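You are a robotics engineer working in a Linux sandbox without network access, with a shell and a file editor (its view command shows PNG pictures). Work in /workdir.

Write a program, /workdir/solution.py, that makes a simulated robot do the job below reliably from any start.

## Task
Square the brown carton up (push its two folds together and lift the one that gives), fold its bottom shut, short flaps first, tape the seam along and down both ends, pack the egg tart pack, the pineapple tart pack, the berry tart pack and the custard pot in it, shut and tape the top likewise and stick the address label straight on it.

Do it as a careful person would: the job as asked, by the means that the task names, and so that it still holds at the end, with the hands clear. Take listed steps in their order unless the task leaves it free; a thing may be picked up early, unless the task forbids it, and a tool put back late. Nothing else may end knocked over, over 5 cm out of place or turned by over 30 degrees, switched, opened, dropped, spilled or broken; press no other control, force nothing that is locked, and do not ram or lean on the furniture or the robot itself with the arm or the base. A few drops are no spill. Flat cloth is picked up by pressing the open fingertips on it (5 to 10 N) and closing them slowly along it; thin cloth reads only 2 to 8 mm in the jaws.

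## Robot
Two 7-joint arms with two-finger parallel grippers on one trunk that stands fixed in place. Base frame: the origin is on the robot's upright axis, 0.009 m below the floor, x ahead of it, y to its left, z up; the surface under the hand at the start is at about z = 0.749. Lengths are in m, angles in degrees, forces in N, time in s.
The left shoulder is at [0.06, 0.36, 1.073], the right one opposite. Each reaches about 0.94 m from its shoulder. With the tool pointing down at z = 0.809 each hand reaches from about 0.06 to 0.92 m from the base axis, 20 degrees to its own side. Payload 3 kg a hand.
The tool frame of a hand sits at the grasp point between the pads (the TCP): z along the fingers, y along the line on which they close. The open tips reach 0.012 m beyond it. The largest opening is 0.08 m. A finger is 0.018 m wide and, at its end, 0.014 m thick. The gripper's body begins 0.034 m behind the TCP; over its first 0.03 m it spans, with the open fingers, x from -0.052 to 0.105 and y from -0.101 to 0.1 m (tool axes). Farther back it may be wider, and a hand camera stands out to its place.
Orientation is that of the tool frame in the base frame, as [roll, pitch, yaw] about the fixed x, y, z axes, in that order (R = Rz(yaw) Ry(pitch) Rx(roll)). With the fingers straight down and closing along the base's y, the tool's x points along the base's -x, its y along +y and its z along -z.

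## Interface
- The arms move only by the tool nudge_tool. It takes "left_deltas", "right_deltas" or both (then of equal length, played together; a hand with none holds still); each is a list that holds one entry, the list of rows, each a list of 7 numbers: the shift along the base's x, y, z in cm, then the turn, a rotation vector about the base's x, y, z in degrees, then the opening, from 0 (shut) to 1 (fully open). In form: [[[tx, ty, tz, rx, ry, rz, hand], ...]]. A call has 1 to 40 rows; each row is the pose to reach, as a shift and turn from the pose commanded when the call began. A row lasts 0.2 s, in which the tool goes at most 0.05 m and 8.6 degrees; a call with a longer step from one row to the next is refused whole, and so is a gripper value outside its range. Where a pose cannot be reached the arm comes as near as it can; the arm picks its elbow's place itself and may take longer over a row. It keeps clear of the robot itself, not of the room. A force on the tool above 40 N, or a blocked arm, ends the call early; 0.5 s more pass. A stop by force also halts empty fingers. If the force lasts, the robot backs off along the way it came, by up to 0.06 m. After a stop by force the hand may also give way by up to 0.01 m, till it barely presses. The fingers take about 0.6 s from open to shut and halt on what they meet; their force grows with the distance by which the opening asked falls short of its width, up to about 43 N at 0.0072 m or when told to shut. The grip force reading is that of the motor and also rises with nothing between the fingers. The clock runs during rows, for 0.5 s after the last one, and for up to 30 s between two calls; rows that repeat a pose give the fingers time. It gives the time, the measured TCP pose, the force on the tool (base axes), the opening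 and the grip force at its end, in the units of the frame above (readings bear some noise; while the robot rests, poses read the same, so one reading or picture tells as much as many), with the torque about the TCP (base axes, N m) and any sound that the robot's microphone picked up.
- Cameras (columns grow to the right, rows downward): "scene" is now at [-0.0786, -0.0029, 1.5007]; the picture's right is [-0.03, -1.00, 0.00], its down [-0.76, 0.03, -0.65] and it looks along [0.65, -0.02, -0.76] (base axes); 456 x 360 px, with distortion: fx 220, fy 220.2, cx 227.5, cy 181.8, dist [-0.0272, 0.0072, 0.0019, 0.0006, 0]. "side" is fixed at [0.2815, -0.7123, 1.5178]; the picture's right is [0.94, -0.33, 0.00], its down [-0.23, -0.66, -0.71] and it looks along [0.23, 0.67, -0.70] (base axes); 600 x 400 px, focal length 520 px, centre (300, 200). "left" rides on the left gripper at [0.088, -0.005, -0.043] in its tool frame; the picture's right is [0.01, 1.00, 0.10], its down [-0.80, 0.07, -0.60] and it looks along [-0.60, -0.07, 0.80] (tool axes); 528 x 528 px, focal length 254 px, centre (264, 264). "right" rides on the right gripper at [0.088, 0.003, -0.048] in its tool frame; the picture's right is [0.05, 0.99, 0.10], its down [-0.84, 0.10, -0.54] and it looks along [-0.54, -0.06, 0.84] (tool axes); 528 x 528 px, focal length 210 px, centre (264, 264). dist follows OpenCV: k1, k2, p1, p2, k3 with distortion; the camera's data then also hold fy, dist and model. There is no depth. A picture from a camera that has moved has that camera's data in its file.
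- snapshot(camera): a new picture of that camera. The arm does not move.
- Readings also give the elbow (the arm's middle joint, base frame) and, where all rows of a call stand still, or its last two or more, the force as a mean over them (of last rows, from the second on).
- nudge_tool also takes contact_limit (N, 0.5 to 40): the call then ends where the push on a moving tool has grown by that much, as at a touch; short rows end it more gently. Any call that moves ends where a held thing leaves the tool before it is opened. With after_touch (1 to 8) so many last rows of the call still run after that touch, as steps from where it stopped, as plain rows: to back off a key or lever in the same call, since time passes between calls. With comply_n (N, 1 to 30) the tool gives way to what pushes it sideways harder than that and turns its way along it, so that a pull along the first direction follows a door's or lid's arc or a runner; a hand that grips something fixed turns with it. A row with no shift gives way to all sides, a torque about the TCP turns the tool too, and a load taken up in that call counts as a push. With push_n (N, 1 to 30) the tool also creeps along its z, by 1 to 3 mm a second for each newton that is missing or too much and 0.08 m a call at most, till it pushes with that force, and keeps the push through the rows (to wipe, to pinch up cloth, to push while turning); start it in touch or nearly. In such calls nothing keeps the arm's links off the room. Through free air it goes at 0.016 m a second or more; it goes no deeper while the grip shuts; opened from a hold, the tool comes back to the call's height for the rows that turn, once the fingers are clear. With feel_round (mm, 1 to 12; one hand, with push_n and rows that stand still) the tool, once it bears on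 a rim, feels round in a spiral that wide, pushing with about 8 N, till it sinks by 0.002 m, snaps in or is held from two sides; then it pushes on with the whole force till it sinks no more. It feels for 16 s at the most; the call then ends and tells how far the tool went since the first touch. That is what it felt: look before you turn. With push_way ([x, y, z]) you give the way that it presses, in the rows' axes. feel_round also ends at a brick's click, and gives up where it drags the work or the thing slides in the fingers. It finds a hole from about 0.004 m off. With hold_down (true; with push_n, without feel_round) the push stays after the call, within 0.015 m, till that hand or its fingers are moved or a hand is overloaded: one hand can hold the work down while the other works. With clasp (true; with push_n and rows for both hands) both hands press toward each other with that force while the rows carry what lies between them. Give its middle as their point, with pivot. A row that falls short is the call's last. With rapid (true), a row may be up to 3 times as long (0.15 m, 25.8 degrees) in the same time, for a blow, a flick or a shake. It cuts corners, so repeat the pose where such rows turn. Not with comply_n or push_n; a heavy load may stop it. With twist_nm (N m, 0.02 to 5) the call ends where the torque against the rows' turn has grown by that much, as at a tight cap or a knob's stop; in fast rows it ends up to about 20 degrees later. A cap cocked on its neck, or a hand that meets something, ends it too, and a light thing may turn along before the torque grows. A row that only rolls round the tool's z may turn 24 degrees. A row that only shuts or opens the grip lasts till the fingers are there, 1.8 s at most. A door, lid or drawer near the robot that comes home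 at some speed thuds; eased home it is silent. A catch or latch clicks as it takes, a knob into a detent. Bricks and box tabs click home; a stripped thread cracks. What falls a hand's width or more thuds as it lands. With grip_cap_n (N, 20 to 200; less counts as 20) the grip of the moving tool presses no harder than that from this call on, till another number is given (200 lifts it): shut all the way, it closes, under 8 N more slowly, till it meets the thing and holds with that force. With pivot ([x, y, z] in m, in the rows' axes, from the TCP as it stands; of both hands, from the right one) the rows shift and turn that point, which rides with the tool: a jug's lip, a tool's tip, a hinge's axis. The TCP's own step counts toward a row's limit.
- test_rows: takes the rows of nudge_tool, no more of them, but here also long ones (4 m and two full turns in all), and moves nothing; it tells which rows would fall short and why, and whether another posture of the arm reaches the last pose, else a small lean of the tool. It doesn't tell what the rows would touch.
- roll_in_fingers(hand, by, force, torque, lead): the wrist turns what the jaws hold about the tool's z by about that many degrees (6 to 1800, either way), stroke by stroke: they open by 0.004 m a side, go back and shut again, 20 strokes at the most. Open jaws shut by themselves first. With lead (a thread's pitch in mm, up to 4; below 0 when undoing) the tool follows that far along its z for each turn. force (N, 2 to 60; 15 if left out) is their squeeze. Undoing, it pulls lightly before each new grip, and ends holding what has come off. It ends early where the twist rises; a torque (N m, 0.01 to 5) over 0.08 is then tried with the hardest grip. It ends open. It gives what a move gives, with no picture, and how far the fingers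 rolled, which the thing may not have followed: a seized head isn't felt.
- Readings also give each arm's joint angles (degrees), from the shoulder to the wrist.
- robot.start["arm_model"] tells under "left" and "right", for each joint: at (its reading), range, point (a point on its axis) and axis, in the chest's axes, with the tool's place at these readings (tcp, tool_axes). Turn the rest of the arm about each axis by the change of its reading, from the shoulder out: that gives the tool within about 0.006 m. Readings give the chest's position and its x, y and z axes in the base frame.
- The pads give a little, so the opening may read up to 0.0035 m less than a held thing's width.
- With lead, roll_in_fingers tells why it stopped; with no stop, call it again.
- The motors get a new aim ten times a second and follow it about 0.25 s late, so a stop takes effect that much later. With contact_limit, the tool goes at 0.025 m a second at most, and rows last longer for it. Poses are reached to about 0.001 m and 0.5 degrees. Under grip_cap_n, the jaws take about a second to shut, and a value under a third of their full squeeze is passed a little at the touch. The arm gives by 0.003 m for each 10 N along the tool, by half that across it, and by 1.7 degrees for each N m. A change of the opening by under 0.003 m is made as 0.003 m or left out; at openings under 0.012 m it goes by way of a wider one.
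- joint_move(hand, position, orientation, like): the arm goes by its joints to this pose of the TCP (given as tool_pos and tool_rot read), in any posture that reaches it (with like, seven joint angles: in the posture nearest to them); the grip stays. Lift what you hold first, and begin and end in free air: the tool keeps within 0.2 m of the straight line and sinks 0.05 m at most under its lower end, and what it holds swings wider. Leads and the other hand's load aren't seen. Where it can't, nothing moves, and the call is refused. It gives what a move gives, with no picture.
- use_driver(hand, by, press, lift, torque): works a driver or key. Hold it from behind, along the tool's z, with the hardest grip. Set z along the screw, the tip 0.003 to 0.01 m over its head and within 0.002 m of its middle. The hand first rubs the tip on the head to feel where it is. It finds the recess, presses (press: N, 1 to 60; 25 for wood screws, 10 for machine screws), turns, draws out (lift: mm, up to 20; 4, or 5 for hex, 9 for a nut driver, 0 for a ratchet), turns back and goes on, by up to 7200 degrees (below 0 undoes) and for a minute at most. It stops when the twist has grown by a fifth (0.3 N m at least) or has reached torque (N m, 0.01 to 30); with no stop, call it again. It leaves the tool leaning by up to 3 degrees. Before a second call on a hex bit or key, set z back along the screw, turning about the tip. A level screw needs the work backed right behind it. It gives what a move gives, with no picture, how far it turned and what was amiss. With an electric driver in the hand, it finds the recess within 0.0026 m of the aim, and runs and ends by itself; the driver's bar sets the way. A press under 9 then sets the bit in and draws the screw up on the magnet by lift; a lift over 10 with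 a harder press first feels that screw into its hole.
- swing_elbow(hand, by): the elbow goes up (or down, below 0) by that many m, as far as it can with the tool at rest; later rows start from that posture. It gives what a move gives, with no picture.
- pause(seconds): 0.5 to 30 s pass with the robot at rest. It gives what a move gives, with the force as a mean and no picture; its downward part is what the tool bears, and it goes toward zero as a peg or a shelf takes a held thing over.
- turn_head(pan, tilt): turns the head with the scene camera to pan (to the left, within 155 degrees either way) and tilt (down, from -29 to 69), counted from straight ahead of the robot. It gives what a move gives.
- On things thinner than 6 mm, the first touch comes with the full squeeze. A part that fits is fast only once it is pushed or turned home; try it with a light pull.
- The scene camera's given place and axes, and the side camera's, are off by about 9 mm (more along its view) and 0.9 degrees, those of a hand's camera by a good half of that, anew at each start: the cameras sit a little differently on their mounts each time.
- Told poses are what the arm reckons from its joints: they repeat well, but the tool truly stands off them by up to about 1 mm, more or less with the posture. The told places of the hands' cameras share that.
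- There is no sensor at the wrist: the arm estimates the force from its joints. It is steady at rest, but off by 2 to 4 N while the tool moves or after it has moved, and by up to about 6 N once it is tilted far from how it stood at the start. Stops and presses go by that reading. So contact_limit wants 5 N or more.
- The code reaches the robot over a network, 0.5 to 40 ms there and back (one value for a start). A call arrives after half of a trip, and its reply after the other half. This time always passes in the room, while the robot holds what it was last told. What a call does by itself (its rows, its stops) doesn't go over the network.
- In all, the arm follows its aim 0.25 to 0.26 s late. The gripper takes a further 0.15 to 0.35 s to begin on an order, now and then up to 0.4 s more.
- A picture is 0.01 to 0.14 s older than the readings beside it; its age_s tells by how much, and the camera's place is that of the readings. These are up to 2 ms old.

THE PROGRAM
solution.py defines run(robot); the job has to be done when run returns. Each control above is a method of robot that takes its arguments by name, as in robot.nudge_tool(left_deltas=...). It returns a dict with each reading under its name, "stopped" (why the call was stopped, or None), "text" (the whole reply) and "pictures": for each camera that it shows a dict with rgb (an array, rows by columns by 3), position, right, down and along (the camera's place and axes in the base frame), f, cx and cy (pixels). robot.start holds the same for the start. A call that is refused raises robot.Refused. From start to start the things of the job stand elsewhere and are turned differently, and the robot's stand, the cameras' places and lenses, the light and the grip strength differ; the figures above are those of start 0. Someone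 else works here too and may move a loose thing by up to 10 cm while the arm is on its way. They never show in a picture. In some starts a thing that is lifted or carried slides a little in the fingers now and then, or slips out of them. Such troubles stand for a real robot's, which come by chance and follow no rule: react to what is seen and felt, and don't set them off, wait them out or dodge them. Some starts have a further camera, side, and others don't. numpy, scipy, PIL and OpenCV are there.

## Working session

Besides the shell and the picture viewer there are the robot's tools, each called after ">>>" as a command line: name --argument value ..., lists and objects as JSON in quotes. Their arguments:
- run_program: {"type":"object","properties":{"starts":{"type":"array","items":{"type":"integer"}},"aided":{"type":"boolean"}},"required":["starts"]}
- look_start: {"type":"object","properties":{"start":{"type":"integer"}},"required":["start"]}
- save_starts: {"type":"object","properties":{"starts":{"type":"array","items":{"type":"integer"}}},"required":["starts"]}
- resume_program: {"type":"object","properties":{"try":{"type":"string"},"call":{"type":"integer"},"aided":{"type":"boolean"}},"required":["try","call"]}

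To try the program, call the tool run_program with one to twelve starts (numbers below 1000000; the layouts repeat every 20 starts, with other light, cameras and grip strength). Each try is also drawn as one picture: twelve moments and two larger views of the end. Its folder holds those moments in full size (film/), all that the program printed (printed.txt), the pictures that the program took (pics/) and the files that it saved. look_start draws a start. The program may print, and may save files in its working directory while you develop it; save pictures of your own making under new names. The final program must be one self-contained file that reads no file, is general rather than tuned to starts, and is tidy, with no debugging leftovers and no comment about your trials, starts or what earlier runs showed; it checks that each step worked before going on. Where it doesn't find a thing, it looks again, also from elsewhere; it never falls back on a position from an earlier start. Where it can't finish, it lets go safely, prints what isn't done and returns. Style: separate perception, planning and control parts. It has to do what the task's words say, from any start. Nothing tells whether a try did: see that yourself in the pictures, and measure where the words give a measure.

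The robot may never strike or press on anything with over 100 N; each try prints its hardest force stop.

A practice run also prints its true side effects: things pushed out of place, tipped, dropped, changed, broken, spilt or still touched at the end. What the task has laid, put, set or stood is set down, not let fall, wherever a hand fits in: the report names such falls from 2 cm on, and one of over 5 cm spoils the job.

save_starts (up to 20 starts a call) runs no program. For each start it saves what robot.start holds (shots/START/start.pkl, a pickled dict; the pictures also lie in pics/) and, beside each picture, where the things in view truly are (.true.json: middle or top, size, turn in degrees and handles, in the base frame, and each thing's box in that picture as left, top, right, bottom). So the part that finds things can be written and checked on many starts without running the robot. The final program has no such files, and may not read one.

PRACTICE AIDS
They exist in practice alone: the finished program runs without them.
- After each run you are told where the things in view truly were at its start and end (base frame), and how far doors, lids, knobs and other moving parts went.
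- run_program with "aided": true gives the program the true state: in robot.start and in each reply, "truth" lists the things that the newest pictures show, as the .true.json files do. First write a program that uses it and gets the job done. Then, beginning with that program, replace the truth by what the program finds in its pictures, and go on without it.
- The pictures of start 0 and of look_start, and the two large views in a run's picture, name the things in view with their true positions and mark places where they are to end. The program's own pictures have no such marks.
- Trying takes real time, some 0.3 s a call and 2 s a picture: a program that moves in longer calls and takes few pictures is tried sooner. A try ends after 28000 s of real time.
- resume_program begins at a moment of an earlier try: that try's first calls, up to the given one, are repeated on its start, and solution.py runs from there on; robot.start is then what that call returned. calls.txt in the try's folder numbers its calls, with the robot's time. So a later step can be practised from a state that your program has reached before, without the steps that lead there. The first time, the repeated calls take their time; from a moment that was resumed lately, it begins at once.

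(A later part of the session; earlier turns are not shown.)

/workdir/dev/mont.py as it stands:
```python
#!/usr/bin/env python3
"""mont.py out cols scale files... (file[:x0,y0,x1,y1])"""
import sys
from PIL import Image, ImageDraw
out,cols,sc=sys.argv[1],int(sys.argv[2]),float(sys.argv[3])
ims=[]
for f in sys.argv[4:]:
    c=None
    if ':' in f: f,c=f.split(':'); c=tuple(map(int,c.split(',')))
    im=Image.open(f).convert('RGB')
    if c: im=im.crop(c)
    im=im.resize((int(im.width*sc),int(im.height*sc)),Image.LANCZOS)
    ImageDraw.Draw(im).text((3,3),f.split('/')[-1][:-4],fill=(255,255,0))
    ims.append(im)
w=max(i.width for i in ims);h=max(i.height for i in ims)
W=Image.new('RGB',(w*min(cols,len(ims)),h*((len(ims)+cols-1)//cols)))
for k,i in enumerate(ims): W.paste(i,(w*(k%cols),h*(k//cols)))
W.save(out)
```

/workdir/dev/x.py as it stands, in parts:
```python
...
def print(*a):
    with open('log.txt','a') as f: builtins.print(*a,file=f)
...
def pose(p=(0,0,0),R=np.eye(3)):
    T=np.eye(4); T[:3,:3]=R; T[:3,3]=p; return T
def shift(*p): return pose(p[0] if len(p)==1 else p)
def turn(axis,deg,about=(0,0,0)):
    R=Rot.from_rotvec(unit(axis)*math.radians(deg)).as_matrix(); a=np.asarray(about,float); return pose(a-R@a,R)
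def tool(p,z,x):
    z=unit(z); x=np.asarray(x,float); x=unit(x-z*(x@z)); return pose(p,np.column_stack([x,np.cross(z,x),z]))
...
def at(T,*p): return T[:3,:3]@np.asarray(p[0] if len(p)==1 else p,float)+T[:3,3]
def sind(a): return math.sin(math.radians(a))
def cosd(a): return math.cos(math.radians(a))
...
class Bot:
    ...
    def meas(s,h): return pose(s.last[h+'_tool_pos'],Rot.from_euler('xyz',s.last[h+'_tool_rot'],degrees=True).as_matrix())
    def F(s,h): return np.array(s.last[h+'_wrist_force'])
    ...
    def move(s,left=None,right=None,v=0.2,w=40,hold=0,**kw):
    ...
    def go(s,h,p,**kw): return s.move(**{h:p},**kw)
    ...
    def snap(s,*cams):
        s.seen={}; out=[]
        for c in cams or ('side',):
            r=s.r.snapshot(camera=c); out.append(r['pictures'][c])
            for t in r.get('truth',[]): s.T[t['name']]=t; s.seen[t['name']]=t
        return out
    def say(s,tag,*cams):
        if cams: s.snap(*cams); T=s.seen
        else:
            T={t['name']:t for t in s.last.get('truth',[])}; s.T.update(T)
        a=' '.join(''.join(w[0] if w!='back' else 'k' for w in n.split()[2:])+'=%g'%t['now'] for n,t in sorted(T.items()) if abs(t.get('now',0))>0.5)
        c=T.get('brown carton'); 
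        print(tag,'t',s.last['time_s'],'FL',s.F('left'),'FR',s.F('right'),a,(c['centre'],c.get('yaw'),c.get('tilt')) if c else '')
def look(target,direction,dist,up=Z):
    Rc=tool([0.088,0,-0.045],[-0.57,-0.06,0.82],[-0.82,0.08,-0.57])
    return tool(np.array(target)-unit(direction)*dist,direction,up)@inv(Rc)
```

>>> run_program --starts '[4]' --aided true

```text
start 4: the program ran to its end; ended at 70 s after 49 calls; force stops 2, the hardest at 40 N; side effects: none; picture: runs/010_start4/film.png
truly, at the start (base frame, m): brown carton middle [0.45, 0.073, 0.744], turned -92.0 degrees; egg tart pack middle [0.281, 0.254, 0.759], turned 102.0 degrees; brown carton inside top [0.405, 0.074, 0.825], turned -92.0 degrees; pineapple tart pack middle [0.394, 0.292, 0.759], turned 51.0 degrees; berry tart pack middle [0.653, 0.063, 0.759], turned -141.0 degrees; custard pot middle [0.586, 0.25, 0.77], turned -138.0 degrees; address label middle [0.822, -0.248, 0.817], turned -107.0 degrees; brown carton back wall middle [0.445, -0.087, 0.753], turned to 178.0 degrees (shut 90.0, open 0.0); brown carton back top flap middle [0.536, -0.09, 0.753], turned to 0.0 degrees (shut 90.0, open 0.0); brown carton right wall middle [0.443, -0.127, 0.746], turned to 2.0 degrees (shut 90.0, open 0.0); brown carton back bottom flap middle [0.353, -0.084, 0.753], turned to 0.0 degrees (shut 90.0, open 0.0); brown carton right bottom flap middle [0.356, -0.124, 0.746], turned to -0.0 degrees (shut 90.0, open 0.0); brown carton front top flap middle [0.541, 0.07, 0.744], turned to 0.0 degrees (shut 90.0, open 0.0); brown carton left top flap middle [0.539, 0.11, 0.75], turned to 0.0 degrees (shut 90.0, open 0.0); brown carton left wall middle [0.451, 0.113, 0.75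], turned to 2.0 degrees (shut 90.0, open 0.0); folded white t-shirt middle [0.446, 0.533, 0.791], turned -87.0 degrees
truly, at the end (base frame, m): brown carton middle [0.449, 0.003, 0.744], turned -92.0 degrees; egg tart pack middle [0.281, 0.254, 0.759], turned 102.0 degrees; brown carton inside top [0.404, 0.004, 0.825], turned -92.0 degrees; pineapple tart pack middle [0.394, 0.292, 0.759], turned 51.0 degrees; berry tart pack middle [0.653, 0.063, 0.759], turned -141.0 degrees; custard pot middle [0.586, 0.25, 0.77], turned -138.0 degrees; address label middle [0.822, -0.248, 0.817], turned -107.0 degrees; brown carton back wall middle [0.444, -0.139, 0.822], turned to 152.2 degrees (shut 90.0, open 0.0); brown carton back bottom flap middle [0.352, -0.135, 0.822], turned to 0.0 degrees (shut 90.0, open 0.0); brown carton back top flap middle [0.535, -0.142, 0.822], turned to 0.0 degrees (shut 90.0, open 0.0); brown carton right wall middle [0.442, -0.189, 0.781], turned to 27.8 degrees (shut 90.0, open 0.0); brown carton right bottom flap middle [0.354, -0.186, 0.781], turned to -0.0 degrees (shut 90.0, open 0.0); brown carton right top flap middle [0.529, -0.192, 0.781], turned to -0.0 degrees (shut 90.0, open 0.0); red tape gun middle [0.501, -0.306, 0.771], turned 5.0 degrees; brown carton left wall middle [0.45, 0.053, 0.785], turned to 27.8 degrees (shut 90.0, open 0.0); brown carton front bottom flap middle [0.357, 0.006, 0.744], turned to 0.1 degrees (shut 90.0, open 0.0)
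truly, parts that move: brown carton back wall turns from 90 (shut) to 0 (open) degrees: 178 at the start, 84.3 to 178 on the way, 152.2 at the end; brown carton back top flap turns from 90 (shut) to 0 (open) degrees: 0 at the start, 0 to 0 on the way, 0 at the end; brown carton right wall turns from 90 (shut) to 0 (open) degrees: 2 at the start, 2 to 95.7 on the way, 27.8 at the end; brown carton back bottom flap turns from 90 (shut) to 0 (open) degrees: 0 at the start, 0 to 0 on the way, 0 at the end; brown carton right bottom flap turns from 90 (shut) to 0 (open) degrees: -0 at the start, -0 to -0 on the way, -0 at the end; brown carton front top flap turns from 90 (shut) to 0 (open) degrees: 0 at the start, 0 to 0.4 on the way, 0.4 at the end; brown carton left top flap turns from 90 (shut) to 0 (open) degrees: 0 at the start, 0 to 0 on the way, 0 at the end; brown carton left wall turns from 90 (shut) to 0 (open) degrees: 2 at the start, 2 to 95.7 on the way, 27.8 at the end
```

```bash
cd /workdir; P=$(dev/last); cat $P/log.txt | cut -c1-200; dev/mont.py v/a.png 4 0.72 $(ls $P/pics/*.png | tail -n +5 )
```

```text
sq t 7.0 FL [-0.9 23.8  3.6] FR [  1.9 -22.6   3.8] kw=178 lw=2 rw=2 ([0.449, 0.073, 0.744], -92.0, 0)
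dz t 8.6 FL [-0.5 21.3  4.1] FR [ -0.5 -20.1   1.5] kw=171.1 lw=8.9 rw=8.9 ([0.449, 0.072, 0.744], -92.0, 0)
15 t 9.7 FL [-1.  21.1  7.1] FR [  0.3 -20.2   1.5] kw=165.2 lw=14.8 rw=14.8 ([0.449, 0.069, 0.744], -92.0, 0)
20 t 10.8 FL [-0.5 17.4  3.1] FR [  0.9 -15.4   3.4] kw=160 lw=20 rw=20 ([0.449, 0.066, 0.744], -92.0, 0)
30 t 12.2 FL [-0.5  7.7  3.9] FR [ 2.7 -7.9  1.7] kw=149.8 lw=30.2 rw=30.2 ([0.449, 0.057, 0.744], -92.0, 0)
45 t 13.7 FL [-0.2  3.8  2.3] FR [ 0.5 -4.8  1.2] kw=138.9 lw=41.1 rw=41.1 ([0.449, 0.04, 0.746], -92.0, 1)
60 t 15.1 FL [-1.1  4.1  2.6] FR [ 2.3 -3.9 -0.3] kw=122.2 lw=57.8 rw=57.8 ([0.448, 0.015, 0.746], -92.0, 1)
70 t 16.2 FL [-1.2  4.9  5.8] FR [ 1.1 -5.4 -0.1] kw=112.2 lw=67.8 rw=67.8 ([0.448, -0.006, 0.744], -92.0, 0)
   ! stopped stopped in row 2 (left hand): the force on the tool passed its limit at 40 N (the readings are from after the stop); the commanded pose is now the measured one
80 t 17.1 FL [1.1 1.4 1. ] FR [-0.6 -4.3 -0.2] kw=111.1 lw=68.9 rw=68.9 ([0.448, -0.009, 0.744], -92.0, 0)
85 t 18.4 FL [-0.5 19.8  7.9] FR [ -0.8 -14.1  14.5] kw=96.2 lw=83.9 rw=83.8 ([0.448, -0.032, 0.744], -92.0, 0)
   ! stopped stopped in row 3 (left hand): the force on the tool passed its limit at 40 N (the readings are from after the stop); the commanded pose is now the measured one
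90 t 19.6 FL [-0.5  1.1  1.8] FR [-0.2 -3.6  1.9] kw=84.5 lw=95.5 rw=95.5 ([0.447, -0.051, 0.744], -92.0, 0)
90 t 19.6 FL [-0.5  1.1  1.8] FR [-0.2 -3.6  1.9] kw=84.3 lw=95.7 rw=95.7 ([0.447, -0.051, 0.744], -92.0, 0)
left off t 20.8 FL [1.5 0.5 1.9] FR [ 0.6 -1.7  0.2] kw=139.6 lw=40.4 rw=40.4 ([0.449, 0.002, 0.744], -92.0, 0)
left off t 22.8 FL [-0.7 -0.4  0.1] FR [ 1.1 -1.6  0.6] kw=147.2 lw=32.8 rw=32.8 ([0.449, 0.002, 0.744], -92.0, 0)
   ! {'left hand out of reach, approached as far as the arm can': "row 6 (row 6: the arm would meet the robot's body; short by 0.007 m and 4.0 degrees)"}
   ! off left [ 0.1678 -0.0875 -0.0624] 129.56541140979857 [-129.6, 49.2, 117.5, 173.6, -52.6, 21.1, -86.4]
100 t 26.2 FL [-0.3 -1.9  2.1] FR [ 2.4 -1.9  1.3] kw=147.2 lw=32.8 rw=32.8 ([0.449, 0.002, 0.744], -92.0, 0)
110 t 27.5 FL [-0.2 -1.   1.7] FR [ 1.6 -3.   0.7] kw=147.2 lw=32.8 rw=32.8 ([0.449, 0.002, 0.744], -92.0, 0)
110 t 27.5 FL [-0.2 -1.   1.7] FR [ 1.6 -3.   0.7] kw=147.2 lw=32.8 rw=32.8 ([0.449, 0.002, 0.744], -92.0, 0)
('back', 100) t 28.9 FL [ 0.6 -0.6  2.2] FR [ 2.3 -1.3  0.8] kw=147.2 lw=32.8 rw=32.8 ([0.449, 0.002, 0.744], -92.0, 0)
('back', 90) t 30.2 FL [-1.4 -0.6  1.2] FR [ 1.2 -2.9 -0.6] kw=147.2 lw=32.8 rw=32.8 ([0.449, 0.002, 0.744], -92.0, 0)
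100 t 31.5 FL [-1.1 -0.7  2.2] FR [ 0.7 -3.1  0. ] kw=147.2 lw=32.8 rw=32.8 ([0.449, 0.002, 0.744], -92.0, 0)
110 t 32.9 FL [-2.6 -1.6  1.1] FR [ 0.7 -5.4  0.5] kw=147.2 lw=32.8 rw=32.8 ([0.449, 0.002, 0.744], -92.0, 0)
120 t 34.2 FL [-1.7 -1.8  1.4] FR [ 0.6 -4.9  1.7] kw=147.2 lw=32.8 rw=32.8 ([0.449, 0.002, 0.744], -92.0, 0)
130 t 35.5 FL [-1.5 -1.2  2.5] FR [-0.4 -4.   1.1] kw=147.2 lw=32.8 rw=32.8 ([0.449, 0.002, 0.744], -92.0, 0)
130 t 35.5 FL [-1.5 -1.2  2.5] FR [-0.4 -4.   1.1] kw=147.2 lw=32.8 rw=32.8 ([0.449, 0.002, 0.744], -92.0, 0)
('back', 120) t 36.9 FL [-2.1 -1.2  1.3] FR [ 1.9 -4.4  0.8] kw=147.2 lw=32.8 rw=32.8 ([0.449, 0.002, 0.744], -92.0, 0)
('back', 110) t 38.2 FL [-1.7 -1.3  1.1] FR [ 1.9 -2.7 -1.6] kw=147.2 lw=32.8 rw=32.8 ([0.449, 0.002, 0.744], -92.0, 0)
('back', 100) t 39.6 FL [0.4 0.2 3. ] FR [ 3.  -1.  -0.6] kw=147.2 lw=32.8 rw=32.8 ([0.449, 0.002, 0.744], -92.0, 0)
('back', 90) t 40.9 FL [ 0.4 -0.7  2.1] FR [ 2.4 -2.2 -0.4] kw=147.2 lw=32.8 rw=32.8 ([0.449, 0.002, 0.744], -92.0, 0)
100 t 42.3 FL [-0.8 -1.9  2.6] FR [ 1.8 -2.5 -0.2] kw=147.2 lw=32.8 rw=32.8 ([0.449, 0.002, 0.744], -92.0, 0)
110 t 43.6 FL [-0.6  0.3  2.6] FR [ 0.8 -2.8  0. ] kw=147.2 lw=32.8 rw=32.8 ([0.449, 0.002, 0.744], -92.0, 0)
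120 t 44.9 FL [-0.1 -1.3  2.4] FR [ 2.  -3.  -0.6] kw=147.2 lw=32.8 rw=32.8 ([0.449, 0.002, 0.744], -92.0, 0)
130 t 46.3 FL [ 0.8 -2.   2.4] FR [ 1.1 -3.7 -0.2] kw=147.2 lw=32.8 rw=32.8 ([0.449, 0.002, 0.744], -92.0, 0)
140 t 47.6 FL [ 0.5 -1.9  2.2] FR [ 1.2 -3.   0.1] kw=147.2 lw=32.8 rw=32.8 ([0.449, 0.002, 0.744], -92.0, 0)
150 t 49.0 FL [ 0.2 -1.9  1.2] FR [ 2.  -3.1  1.3] kw=152.2 lw=27.8 rw=27.8 ([0.449, 0.003, 0.744], -92.0, 0)
150 t 49.0 FL [ 0.2 -1.9  1.2] FR [ 2.  -3.1  1.3] kw=152.2 lw=27.8 rw=27.8 ([0.449, 0.003, 0.744], -92.0, 0)
('back', 140) t 50.3 FL [ 0.2 -2.   1.3] FR [ 1.9 -2.7  1.3] kw=152.2 lw=27.8 rw=27.8 ([0.449, 0.003, 0.744], -92.0, 0)
('back', 130) t 51.7 FL [ 0.2 -1.9  1.2] FR [ 3.2 -3.  -0.1] kw=152.2 lw=27.8 rw=27.8 ([0.449, 0.003, 0.744], -92.0, 0)
('back', 120) t 53.0 FL [ 0.3 -2.   4. ] FR [ 1.5 -2.4  1.1] kw=152.2 lw=27.8 rw=27.8 ([0.449, 0.003, 0.744], -92.0, 0)
('back', 110) t 54.3 FL [ 0.1 -1.3  4.5] FR [ 3.1 -3.6 -0.2] kw=152.2 lw=27.8 rw=27.8 ([0.449, 0.003, 0.744], -92.0, 0)
('back', 100) t 55.7 FL [ 0.4 -2.1  4.6] FR [ 2.2 -3.5  0.5] kw=152.2 lw=27.8 rw=27.8 ([0.449, 0.003, 0.744], -92.0, 0)
('back', 90) t 57.0 FL [-0.3 -1.2  3.2] FR [ 0.4 -2.6 -1. ] kw=152.2 lw=27.8 rw=27.8 ([0.449, 0.003, 0.744], -92.0, 0)
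off t 59.1 FL [ 0.6 -0.5  3.6] FR [ 1.1 -2.4 -1.2] kw=152.2 lw=27.8 rw=27.8 ([0.449, 0.003, 0.744], -92.0, 0)
later t 69.7 FL [ 0.6 -0.4  3.6] FR [ 1.2 -2.3 -1.2] kw=152.2 lw=27.8 rw=27.8 ([0.449, 0.003, 0.744], -92.0, 0)
```

View /workdir/v/a.png

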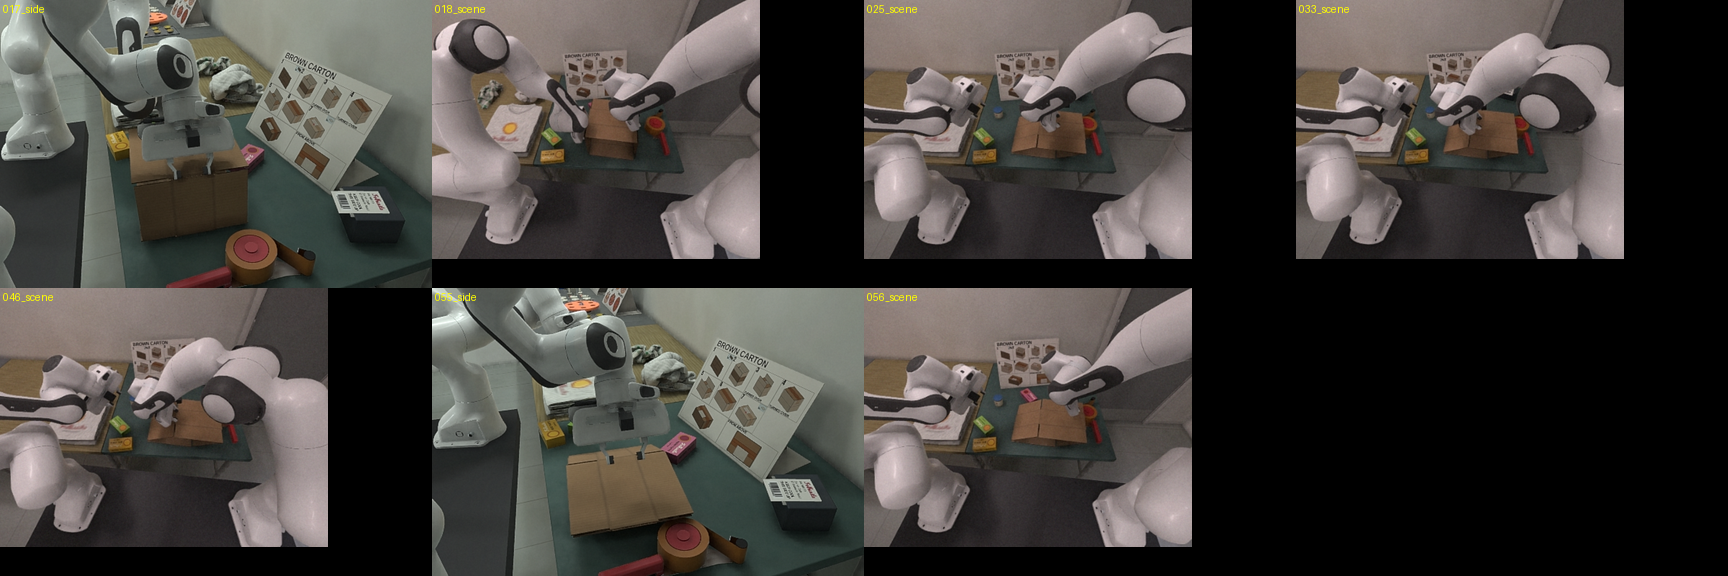

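```bash
cd /workdir; cat > solution.py <<'EOF'
import sys; sys.path.insert(0,'/workdir/dev')
from x import *
def run(robot):
    b=Bot(robot); c=b.T['brown carton']; z0=c['foot_top_z'][0]+0.0125
    b.op['right']=0
    P=np.array([0.42,-0.10,z0])
    def probe(tag,Rm,h0):
        T=shift(P)@Rm@shift(0,0,-0.012)
        b.go('right',[shift(0,0,0.05)@b.cmd['right'],shift(0,0,h0+0.05)@T,shift(0,0,h0)@T])
        b.go('right',shift(0,0,-0.01)@T,contact_limit=6,v=0.02)
        print(tag,'tip height %.4f'%(at(b.meas('right'),0,0,0.012)[2]-z0),b.F('right'),b.last['right_ft_torque'])
    for a in (0,30,45,55,65,75): probe(('-x',a),turn(X,a)@tool([0,0,0],-Z,Y),0.06)
    b.go('left',look(P+[0,-0.1,0.1],[0.6,-0.7,-0.5],0.28,Z)); b.snap('left','side')
    probe('0',tool([0,0,0],-Z,Y),0.03)
    for a in (0,20,30,45,60): probe(('y',a),turn(X,a)@tool([0,0,0],-Z,-X),0.03+a*0.001)
    b.snap('left')
    for a in (0,15,22,30,45): probe(('+x',a),turn(X,a)@tool([0,0,0],-Z,-Y),0.03+a*0.001)
    b.op['right']=0.08
    b.go('right',tool(P+[0,0,0.12],-Z,[-0.7,-0.6,0])); b.go('left',look(P+[0,0,0.2],[0.6,-0.7,-0.1],0.25,Z)); b.snap('left')
    b.go('right',tool(P+[0,0,0.12],-Z,[0.6,-0.7,0])); b.snap('left')
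EOF
```

```text
(no output)
```

>>> run_program --starts '[2]' --aided true

```text
start 2: the program ran to its end; ended at 85 s after 43 calls; force stops 2, the hardest at 52 N; side effects: none; picture: runs/011_start2/film.png
truly, at the start (base frame, m): brown carton middle [0.407, -0.009, 0.741], turned -87.0 degrees; egg tart pack middle [0.458, 0.231, 0.757], turned -73.0 degrees; brown carton inside top [0.363, -0.011, 0.823], turned -87.0 degrees; pineapple tart pack middle [0.633, 0.213, 0.757], turned -71.0 degrees; berry tart pack middle [0.359, 0.208, 0.757], turned 90.0 degrees; custard pot middle [0.668, 0.089, 0.77], turned 62.0 degrees; address label middle [0.732, -0.376, 0.814], turned -89.0 degrees; red tape gun middle [0.522, -0.369, 0.768], turned 53.0 degrees; brown carton back top flap middle [0.506, -0.164, 0.751], turned to 0.0 degrees (shut 90.0, open 0.0); label feeder middle [0.758, -0.375, 0.777], turned -89.0 degrees; folded white t-shirt middle [0.52, 0.458, 0.788], turned -94.0 degrees; folded white t-shirt middle [0.531, 0.465, 0.768], turned -93.0 degrees; brown carton back wall middle [0.415, -0.169, 0.751], turned to 178.0 degrees (shut 90.0, open 0.0); folded white t-shirt middle [0.527, 0.456, 0.748], turned -95.0 degrees; white t-shirt middle [0.848, 0.424, 0.785], its own corners (two of the hem, then the upper outer ends) [[0.943, 0.375, 0.741], [0.913, 0.395, 0.741], [0.947, 0.457, 0.77], [0.945, 0.443, 0.743]], the middle of its top edge [0.791, 0.45, 0.818], 12% lying open; brown carton left top flap middle [0.493, 0.035, 0.748], turned to 0.0 degrees (shut 90.0, open 0.0)
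truly, at the end (base frame, m): brown carton middle [0.407, -0.009, 0.741], turned -87.0 degrees; egg tart pack middle [0.458, 0.231, 0.757], turned -73.0 degrees; brown carton inside top [0.363, -0.012, 0.823], turned -87.0 degrees; pineapple tart pack middle [0.633, 0.213, 0.757], turned -71.0 degrees; berry tart pack middle [0.359, 0.208, 0.757], turned 90.0 degrees; custard pot middle [0.668, 0.089, 0.77], turned 62.0 degrees; address label middle [0.732, -0.376, 0.814], turned -89.0 degrees; brown carton back wall middle [0.415, -0.169, 0.751], turned to 178.0 degrees (shut 90.0, open 0.0); brown carton back top flap middle [0.506, -0.165, 0.751], turned to 0.0 degrees (shut 90.0, open 0.0); brown carton back bottom flap middle [0.324, -0.174, 0.751], turned to 0.0 degrees (shut 90.0, open 0.0); brown carton front top flap middle [0.498, -0.005, 0.741], turned to -0.0 degrees (shut 90.0, open 0.0); brown carton left wall middle [0.405, 0.031, 0.748], turned to 2.0 degrees (shut 90.0, open 0.0); brown carton front bottom flap middle [0.316, -0.014, 0.741], turned to 0.0 degrees (shut 90.0, open 0.0); brown carton left top flap middle [0.492, 0.035, 0.748], turned to 0.1 degrees (shut 90.0, open 0.0); brown carton left bottom flap middle [0.318, 0.026, 0.748], turned to 0.1 degrees (shut 90.0, open 0.0); red tape gun middle [0.522, -0.369, 0.768], turned 53.0 degrees
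truly, parts that move: brown carton back top flap turns from 90 (shut) to 0 (open) degrees: 0 at the start, 0 to 0 on the way, 0 at the end; brown carton back wall turns from 90 (shut) to 0 (open) degrees: 178 at the start, 178 to 178 on the way, 178 at the end; brown carton left top flap turns from 90 (shut) to 0 (open) degrees: 0 at the start, 0 to 0.1 on the way, 0.1 at the end; brown carton back bottom flap turns from 90 (shut) to 0 (open) degrees: 0 at the start, 0 to 0 on the way, 0 at the end; brown carton front top flap turns from 90 (shut) to 0 (open) degrees: 0 at the start, 0 to 0 on the way, -0 at the end; brown carton left wall turns from 90 (shut) to 0 (open) degrees: 2 at the start, 2 to 2 on the way, 2 at the end; brown carton front bottom flap turns from 90 (shut) to 0 (open) degrees: 0 at the start, 0 to 0 on the way, 0 at the end; brown carton left bottom flap turns from 90 (shut) to 0 (open) degrees: 0 at the start, 0 to 0.1 on the way, 0.1 at the end
```

```bash
cd /workdir; P=$(dev/last); cat $P/log.txt | grep -v "changed by" | cut -c1-200; dev/mont.py v/a.png 2 1.2 $(ls $P/pics/*.png | tail -n 2 )
```

```text
('-x', 0) tip height 0.0011 [-0.5  0.5  2. ] [-0.06, -0.02, 0.12]
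('-x', 30) tip height 0.0054 [-0.8  1.   1.4] [-0.08, 0.05, 0.33]
('-x', 45) tip height 0.0072 [-2.3  2.5  0.6] [-0.09, -0.15, 0.31]
('-x', 55) tip height 0.0089 [-1.8  0.2  1.4] [0.01, 0.11, 0.41]
('-x', 65) tip height 0.0224 [-3.   0.3  2.9] [-0.15, 0.15, 0.41]
('-x', 75) tip height 0.0348 [-2.7 -0.2  1. ] [0.2, 0.24, 0.52]
   ! {'right hand out of reach, approached as far as the arm can': 'row 9 (row 9: the arm would meet the other arm; short by 0.001 m and 9.0 degrees)'}
   ! off right [-0.0001 -0.0048  0.0492] 32.20273195332207 [94.3, 18.5, -61.0, 147.9, 90.8, 41.2, 45.5]
   ! {'right hand out of reach, approached as far as the arm can': 'row 1 (row 1: the arm would meet the other arm; short by 0.004 m and 1.0 degrees)'}
   ! off right [-0.0002 -0.0048  0.0891] 32.20273195332207 [94.3, 18.5, -61.0, 147.9, 90.8, 41.2, 45.4]
0 tip height 0.0809 [-0.8  1.   0.8] [-0.1, 0.0, 0.19]
   ! {'right hand out of reach, approached as far as the arm can': 'row 6 (row 6: the arm would meet the other arm; short by 0.003 m and 6.0 degrees)'}
   ! off right [ 0.0004 -0.0031  0.0853] 68.71710340090942 [102.2, 9.0, -68.9, 148.0, 61.9, 35.7, 45.0]
   ! {'right hand out of reach, approached as far as the arm can': 'row 1 (row 1: the arm would meet the other arm; short by 0.004 m and 2.0 degrees)'}
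   ! off right [ 0.0004 -0.0032  0.1254] 68.80980280431069 [102.2, 8.9, -68.9, 148.1, 61.9, 35.6, 45.1]
('y', 0) tip height 0.1165 [0.  1.2 1.9] [-0.25, -0.06, 0.31]
   ! {'right hand out of reach, approached as far as the arm can': 'row 7 (row 7: the arm would meet the other arm; short by 0.003 m and 3.0 degrees)'}
   ! stopped stopped in row 8 (left hand): the force on the tool passed its limit at 47 N (the readings are from after the stop) (hand on the other arm); the commanded pose is now the measured one
('y', 20) tip height 0.1423 [-0.5  0.3  0.5] [-0.11, 0.01, 0.25]
   ! {'right hand out of reach, approached as far as the arm can': 'row 10 (row 10: the arm would meet the other arm; short by 0.021 m and 0.0 degrees)'}
   ! off right [0.0002 0.0008 0.0205] 0.1414213472624321 [102.1, 23.6, -68.0, 147.8, 91.4, 44.2, -42.4]
   ! {'right hand out of reach, approached as far as the arm can': 'row 1 (row 1: the arm would meet the other arm; short by 0.004 m and 0.0 degrees)'}
   ! off right [0.0001 0.0006 0.0906] 0.14142134726243213 [102.2, 23.6, -68.0, 147.8, 91.4, 44.2, -42.4]
('y', 30) tip height 0.0806 [-0.6 -0.5  1.4] [0.07, 0.02, 0.33]
('y', 45) tip height 0.0310 [-1.8 -0.2  6. ] [-0.39, 0.21, 0.3]
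('y', 60) tip height 0.0579 [-1.6 -0.4  0.8] [0.07, 0.26, 0.56]
   ! {'right hand out of reach, approached as far as the arm can': 'row 13 (row 13: the arm would meet the other arm; short by 0.002 m and 10.0 degrees)'}
   ! off right [-0.0007 -0.0027  0.0572] 32.1031679755615 [104.0, 28.7, -71.1, 142.2, 67.9, 52.8, -85.2]
   ! {'right hand out of reach, approached as far as the arm can': 'row 1 (row 1: the arm would meet the other arm; short by 0.003 m and 1.0 degrees)'}
   ! off right [-0.0006 -0.0029  0.0972] 32.22520590211633 [103.9, 28.7, -71.1, 142.2, 67.9, 52.8, -85.2]
('+x', 0) tip height 0.0880 [-1.5  0.1  1.4] [-0.09, -0.22, 0.12]
   ! stopped stopped in row 3 (left hand): the force on the tool passed its limit at 52 N (the readings are from after the stop); the commanded pose is now the measured one
   ! {'right hand out of reach, approached as far as the arm can': 'row 6 (row 6: the arm would meet the other arm; short by 0.006 m and 1.0 degrees)'}
   ! off right [ 0.0007 -0.0039  0.1169] 24.424388283328472 [110.7, 27.1, -78.0, 143.8, 65.3, 51.3, -86.3]
('+x', 15) tip height 0.1071 [-2.3  1.7  0.1] [-0.13, -0.17, 0.26]
   ! {'right hand out of reach, approached as far as the arm can': 'row 4 (row 4: the arm would meet the other arm; short by 0.005 m and 2.0 degrees)'}
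   ! off right [ 0.0005 -0.0013  0.0822] 14.915599430163379 [122.4, 22.0, -89.0, 146.8, 63.3, 46.0, -93.8]
   ! {'right hand out of reach, approached as far as the arm can': 'row 3 (row 3: the arm would meet the other arm; short by 0.003 m and 0.0 degrees)'}
   ! off right [ 0.0009 -0.0008  0.1361] 14.161989878372607 [120.2, 28.6, -86.8, 146.2, 70.0, 50.4, -98.4]
('+x', 22) tip height 0.1259 [-1.7  0.6  1.6] [-0.19, -0.1, 0.15]
   ! {'right hand out of reach, approached as far as the arm can': 'row 7 (row 7: the arm would meet the other arm; short by 0.022 m and 0.0 degrees)'}
   ! off right [-0.0002 -0.0005  0.0219] 0.22360677504511978 [103.5, 24.3, -69.5, 148.0, 91.2, 45.0, -132.2]
   ! {'right hand out of reach, approached as far as the arm can': 'row 1 (row 1: the arm would meet the other arm; short by 0.004 m and 0.0 degrees)'}
   ! off right [-0.0004 -0.0004  0.0919] 0.22360677504511836 [103.5, 24.3, -69.6, 148.0, 91.1, 45.0, -132.1]
('+x', 30) tip height 0.0819 [-3.1  1.3 -0.1] [-0.04, -0.19, 0.14]
('+x', 45) tip height 0.0219 [-1.2  0.   2.5] [-0.26, 0.0, 0.51]
   ! {'right hand out of reach, approached as far as the arm can': 'row 3 (row 3: the arm would meet the other arm; short by 0.003 m and 2.0 degrees)'}
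   ! off right [ 0.     -0.0055 -0.0625] 46.15242095613387 [95.2, 28.5, -59.1, 147.2, 105.8, 44.4, -128.3]
   ! off left [-0.0128 -0.0053 -0.0036] 1.077798621151952 [0.9, -48.1, 73.7, 159.5, 117.8, 16.8, -76.0]
```

View /workdir/v/a.png

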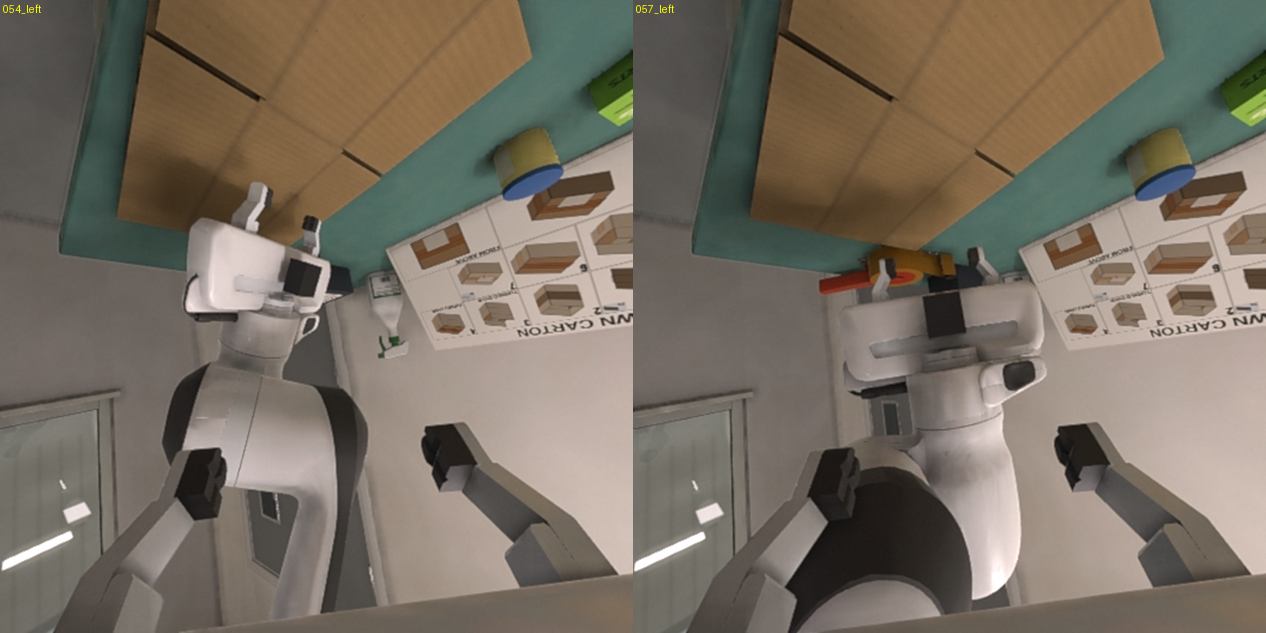

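```bash
cd /workdir
cat > solution.py <<'EOF'
import sys; sys.path.insert(0,'/workdir/dev')
from x import *
def run(robot):
    b=Bot(robot); c=b.T['brown carton']
    C=pose([*c['centre'][:2],c['foot_top_z'][0]])@turn(Z,c['yaw'])
    def L(u,z,lean): return C@shift(u,0,z)@turn(Y,-lean)@tool([0,0,0],-Z,-X)@shift(0.009,0,-0.012)
    def R(u,z,lean,d=0.007): return C@shift(u,0,z)@turn(Y,lean)@tool([0,0,0],-Z,X)@shift(0.009,0,-0.012+d)
    b.op={'left':0.05,'right':0.05}
    b.move(L(-0.135,0.15,0),R(0.29,0.15,0))
    b.move(L(-0.13,0.003,3),R(0.284,0.010,-3),v=0.1)
    sq=0.016
    b.move(L(-0.120+sq/2,0.003,3),R(0.28-sq/2,0.01,-3),v=0.02,hold=1); b.say('sq')
    b.move(right=R(0.28-sq/2,0.03,-3),v=0.03,hold=1); b.say('dz')
    def poses(a,press=0,slide=None):
        s=sq*np.interp(a,[15,40],[1,0]); sl=0.13*(1-cosd(min(a,80))) if slide is None else slide
        r=0.16-press; t=np.interp(a,[0,90],[0,0.004]); ll=np.interp(a,[40,75],[3,32])
        return L(-0.12+sl+s/2-t,0.003+0.026*sind(ll-3),ll),R(0.12+sl-s/2+r*cosd(a)+t,0.004+r*sind(a)+t,np.interp(a,[10,90,130],[-3,-45,-48]))
    for a in (15,20,30,45,60,70,80,85,90):
        b.move(*poses(a),v=0.05,hold=1)
        if a>60: b.say(a)
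    for pr in (0.003,0.005,0.007,0.009,0.011):
        b.move(*poses(a,pr),v=0.05,hold=1); b.say(pr)
        if b.F('right')[2]>10: break
    b.say(a,'side','scene')
    b.go('left',shift(-0.02*C[:3,0]+0.02*Z)@b.cmd['left'],v=0.05); b.say('left off')
    b.go('left',shift(-0.15*C[:3,0]+0.3*Z)@b.cmd['left']); b.say('left off')
    for top in (130,150):
        for a in range(100,top+1,10):
            b.move(right=poses(a,pr)[1],v=0.05,hold=1); b.say(a)
        b.say(a,'scene')
        for a in range(top-10,89,-10):
            b.move(right=poses(a,pr)[1],v=0.05,hold=1); b.say(('back',a))
    b.go('right',shift(0.03*C[:3,0]+0.03*Z)@b.cmd['right'],v=0.03); b.say('off','side','scene')
    b.last=robot.pause(seconds=10); b.say('later')
EOF
```

```text
(no output)
```

>>> run_program --starts '[4]' --aided true

```text
start 4: the program ran to its end; ended at 64 s after 44 calls; force stops 0; side effects: none; picture: runs/012_start4/film.png
truly, at the start (base frame, m): brown carton middle [0.45, 0.073, 0.744], turned -92.0 degrees; egg tart pack middle [0.281, 0.254, 0.759], turned 102.0 degrees; brown carton inside top [0.405, 0.074, 0.825], turned -92.0 degrees; pineapple tart pack middle [0.394, 0.292, 0.759], turned 51.0 degrees; berry tart pack middle [0.653, 0.063, 0.759], turned -141.0 degrees; custard pot middle [0.586, 0.25, 0.77], turned -138.0 degrees; address label middle [0.822, -0.248, 0.817], turned -107.0 degrees; brown carton back wall middle [0.445, -0.087, 0.753], turned to 178.0 degrees (shut 90.0, open 0.0); brown carton back top flap middle [0.536, -0.09, 0.753], turned to 0.0 degrees (shut 90.0, open 0.0); brown carton right wall middle [0.443, -0.127, 0.746], turned to 2.0 degrees (shut 90.0, open 0.0); brown carton back bottom flap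 middle [0.353, -0.084, 0.753], turned to 0.0 degrees (shut 90.0, open 0.0); brown carton right bottom flap middle [0.356, -0.124, 0.746], turned to -0.0 degrees (shut 90.0, open 0.0); brown carton front top flap middle [0.541, 0.07, 0.744], turned to 0.0 degrees (shut 90.0, open 0.0); brown carton left top flap middle [0.539, 0.11, 0.75], turned to 0.0 degrees (shut 90.0, open 0.0); brown carton left wall middle [0.451, 0.113, 0.75], turned to 2.0 degrees (shut 90.0, open 0.0); folded white t-shirt middle [0.446, 0.533, 0.791], turned -87.0 degrees
truly, at the end (base frame, m): brown carton middle [0.448, 0.023, 0.744], turned -92.0 degrees; egg tart pack middle [0.281, 0.254, 0.759], turned 102.0 degrees; brown carton inside top [0.403, 0.024, 0.825], turned -92.0 degrees; pineapple tart pack middle [0.394, 0.292, 0.759], turned 51.0 degrees; berry tart pack middle [0.653, 0.063, 0.759], turned -141.0 degrees; custard pot middle [0.586, 0.25, 0.77], turned -138.0 degrees; address label middle [0.822, -0.248, 0.817], turned -107.0 degrees; brown carton back wall middle [0.443, -0.119, 0.822], turned to 152.3 degrees (shut 90.0, open 0.0); brown carton right wall middle [0.442, -0.169, 0.781], turned to 27.7 degrees (shut 90.0, open 0.0); brown carton back bottom flap middle [0.352, -0.116, 0.822], turned to 0.0 degrees (shut 90.0, open 0.0); brown carton back top flap middle [0.535, -0.122, 0.822], turned to 0.0 degrees (shut 90.0, open 0.0); brown carton right bottom flap middle [0.354, -0.166, 0.781], turned to -0.0 degrees (shut 90.0, open 0.0); brown carton right top flap middle [0.529, -0.172, 0.781], turned to -0.0 degrees (shut 90.0, open 0.0); red tape gun middle [0.501, -0.306, 0.771], turned 5.0 degrees; brown carton front bottom flap middle [0.357, 0.026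, 0.744], turned to 0.1 degrees (shut 90.0, open 0.0); brown carton front top flap middle [0.539, 0.02, 0.744], turned to 0.0 degrees (shut 90.0, open 0.0)
truly, parts that move: brown carton back wall turns from 90 (shut) to 0 (open) degrees: 178 at the start, 91.4 to 178 on the way, 152.3 at the end; brown carton back top flap turns from 90 (shut) to 0 (open) degrees: 0 at the start, 0 to 0 on the way, 0 at the end; brown carton right wall turns from 90 (shut) to 0 (open) degrees: 2 at the start, 2 to 88.6 on the way, 27.7 at the end; brown carton back bottom flap turns from 90 (shut) to 0 (open) degrees: 0 at the start, 0 to 0 on the way, 0 at the end; brown carton right bottom flap turns from 90 (shut) to 0 (open) degrees: -0 at the start, -0 to -0 on the way, -0 at the end; brown carton front top flap turns from 90 (shut) to 0 (open) degrees: 0 at the start, 0 to 0 on the way, 0 at the end; brown carton left top flap turns from 90 (shut) to 0 (open) degrees: 0 at the start, 0 to 0 on the way, 0 at the end; brown carton left wall turns from 90 (shut) to 0 (open) degrees: 2 at the start, 2 to 88.6 on the way, 27.7 at the end
```

```bash
cd /workdir; P=$(dev/last); cat $P/log.txt | cut -c1-200; dev/mont.py v/a.png 3 0.8 $(ls $P/pics/*.png | tail -n +5 )
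```

```text
sq t 7.0 FL [-0.9 23.8  3.6] FR [  1.9 -22.6   3.8] kw=178 lw=2 rw=2 ([0.449, 0.073, 0.744], -92.0, 0)
dz t 8.6 FL [-1.5 21.3  3.9] FR [  0.  -19.9   1.6] kw=171.3 lw=8.7 rw=8.7 ([0.449, 0.072, 0.744], -92.0, 0)
70 t 16.2 FL [-1.4  3.2  0.3] FR [ 0.7 -4.7 -0.8] kw=109.9 lw=70.1 rw=70.1 ([0.447, -0.011, 0.751], -92.0, 2)
80 t 17.5 FL [ 0.9  1.5 -0.7] FR [-0.7 -4.  -0.2] kw=99.6 lw=80.4 rw=80.4 ([0.446, -0.031, 0.751], -92.0, 3)
85 t 18.6 FL [-1.3  2.4 -0.6] FR [ 0.6 -4.2 -0.4] kw=94.9 lw=85.1 rw=85.1 ([0.445, -0.031, 0.751], -92.0, 3)
90 t 19.8 FL [-0.9  3.8  0.2] FR [ 0.4 -6.3  3. ] kw=91.5 lw=88.5 rw=88.5 ([0.446, -0.037, 0.744], -92.0, 0)
0.003 t 20.7 FL [-0.8  4.   0.1] FR [-0.9 -6.5 11.8] kw=91.4 lw=88.6 rw=88.6 ([0.446, -0.037, 0.744], -92.0, 0)
90 t 20.7 FL [-0.8  4.   0.1] FR [-0.9 -6.5 11.8] kw=91.4 lw=88.6 rw=88.6 ([0.446, -0.037, 0.744], -92.0, 0)
left off t 21.9 FL [-0.3 -1.1  0.6] FR [ 0.8 -4.2  5.2] kw=99.2 lw=80.8 rw=80.8 ([0.446, -0.014, 0.744], -92.0, 0)
left off t 24.3 FL [ 0.  -1.4  0.9] FR [ 1.4 -2.5  1.5] kw=149.1 rw=30.9 ([0.448, 0.022, 0.744], -92.0, 0)
100 t 25.6 FL [ 0.8 -1.6  1.5] FR [ 1.1 -3.9  1.9] kw=149.1 lw=30.9 rw=30.9 ([0.448, 0.022, 0.744], -92.0, 0)
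110 t 26.9 FL [ 0.2 -1.3  2.1] FR [ 1.2 -4.   1.4] kw=149.1 lw=30.9 rw=30.9 ([0.448, 0.022, 0.744], -92.0, 0)
120 t 28.3 FL [ 1.1 -2.7  3.2] FR [ 1.7 -4.5  0. ] kw=149.1 lw=30.9 rw=30.9 ([0.448, 0.022, 0.744], -92.0, 0)
130 t 29.6 FL [ 0.4 -2.2  2.4] FR [ 1.5 -5.3  0.3] kw=149.1 lw=30.9 rw=30.9 ([0.448, 0.022, 0.744], -92.0, 0)
130 t 29.6 FL [ 0.4 -2.2  2.4] FR [ 1.5 -5.3  0.3] kw=149.1 lw=30.9 rw=30.9 ([0.448, 0.022, 0.744], -92.0, 0)
('back', 120) t 31.0 FL [ 0.4 -2.1  2.5] FR [ 2.3 -2.6 -0.1] kw=149.1 lw=30.9 rw=30.9 ([0.448, 0.022, 0.744], -92.0, 0)
('back', 110) t 32.3 FL [ 0.3 -1.3  1.7] FR [ 1.8 -2.3 -1. ] kw=149.1 lw=30.9 rw=30.9 ([0.448, 0.022, 0.744], -92.0, 0)
('back', 100) t 33.7 FL [ 0.3 -0.8  2.6] FR [ 0.9 -2.6  0.7] kw=149.1 lw=30.9 rw=30.9 ([0.448, 0.022, 0.744], -92.0, 0)
('back', 90) t 35.0 FL [0.2 0.1 2.4] FR [ 1.3 -1.8  1.2] kw=149.1 rw=30.9 ([0.448, 0.022, 0.744], -92.0, 0)
100 t 36.3 FL [-0.2  0.5  2.2] FR [ 1.7 -3.9  0.1] kw=149.1 lw=30.9 rw=30.9 ([0.448, 0.022, 0.744], -92.0, 0)
110 t 37.7 FL [-0.9 -0.7  1.3] FR [ 0.1 -4.6 -1.2] kw=149.1 lw=30.9 rw=30.9 ([0.448, 0.022, 0.744], -92.0, 0)
120 t 39.0 FL [-0.4  0.1  0.2] FR [ 0.5 -4.7  1.1] kw=149.1 lw=30.9 rw=30.9 ([0.448, 0.022, 0.744], -92.0, 0)
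130 t 40.4 FL [ 0.8 -1.   2.4] FR [ 1.6 -4.   1. ] kw=149.1 lw=30.9 rw=30.9 ([0.448, 0.022, 0.744], -92.0, 0)
140 t 41.7 FL [ 0.4 -1.3  2.3] FR [ 1.6 -2.9  0.9] kw=149.1 lw=30.9 rw=30.9 ([0.448, 0.022, 0.744], -92.0, 0)
150 t 43.0 FL [ 0.5 -1.3  2.3] FR [ 1.5 -3.   0.9] kw=152.3 lw=27.7 rw=27.7 ([0.448, 0.023, 0.744], -92.0, 0)
150 t 43.0 FL [ 0.5 -1.3  2.3] FR [ 1.5 -3.   0.9] kw=152.3 lw=27.7 rw=27.7 ([0.448, 0.023, 0.744], -92.0, 0)
('back', 140) t 44.4 FL [ 0.5 -1.3  2.2] FR [ 1.1 -2.4  0.5] kw=152.3 lw=27.7 rw=27.7 ([0.448, 0.023, 0.744], -92.0, 0)
('back', 130) t 45.7 FL [ 0.4 -1.3  2.2] FR [ 0.1 -3.8  0.6] kw=152.3 lw=27.7 rw=27.7 ([0.448, 0.023, 0.744], -92.0, 0)
('back', 120) t 47.1 FL [ 1.1 -0.8  1.4] FR [ 1.3 -1.9  0.1] kw=152.3 lw=27.7 rw=27.7 ([0.448, 0.023, 0.744], -92.0, 0)
('back', 110) t 48.4 FL [-0.3 -0.8  0.3] FR [ 1.1 -2.8  0.3] kw=152.3 lw=27.7 rw=27.7 ([0.448, 0.023, 0.744], -92.0, 0)
('back', 100) t 49.8 FL [ 0.4 -0.5  0.9] FR [ 2.1 -1.   0.3] kw=152.3 lw=27.7 rw=27.7 ([0.448, 0.023, 0.744], -92.0, 0)
('back', 90) t 51.1 FL [0.  0.7 0.7] FR [ 2.8 -3.4  0.1] kw=152.3 lw=27.7 rw=27.7 ([0.448, 0.023, 0.744], -92.0, 0)
off t 53.2 FL [ 0.3 -0.5  1.6] FR [ 1.8 -3.6  1.5] kw=152.3 rw=27.7 ([0.448, 0.023, 0.744], -92.0, 0)
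later t 63.8 FL [ 0.4 -0.4  1.6] FR [ 1.8 -3.6  1.4] kw=152.3 rw=27.7 ([0.448, 0.023, 0.744], -92.0, 0)
```

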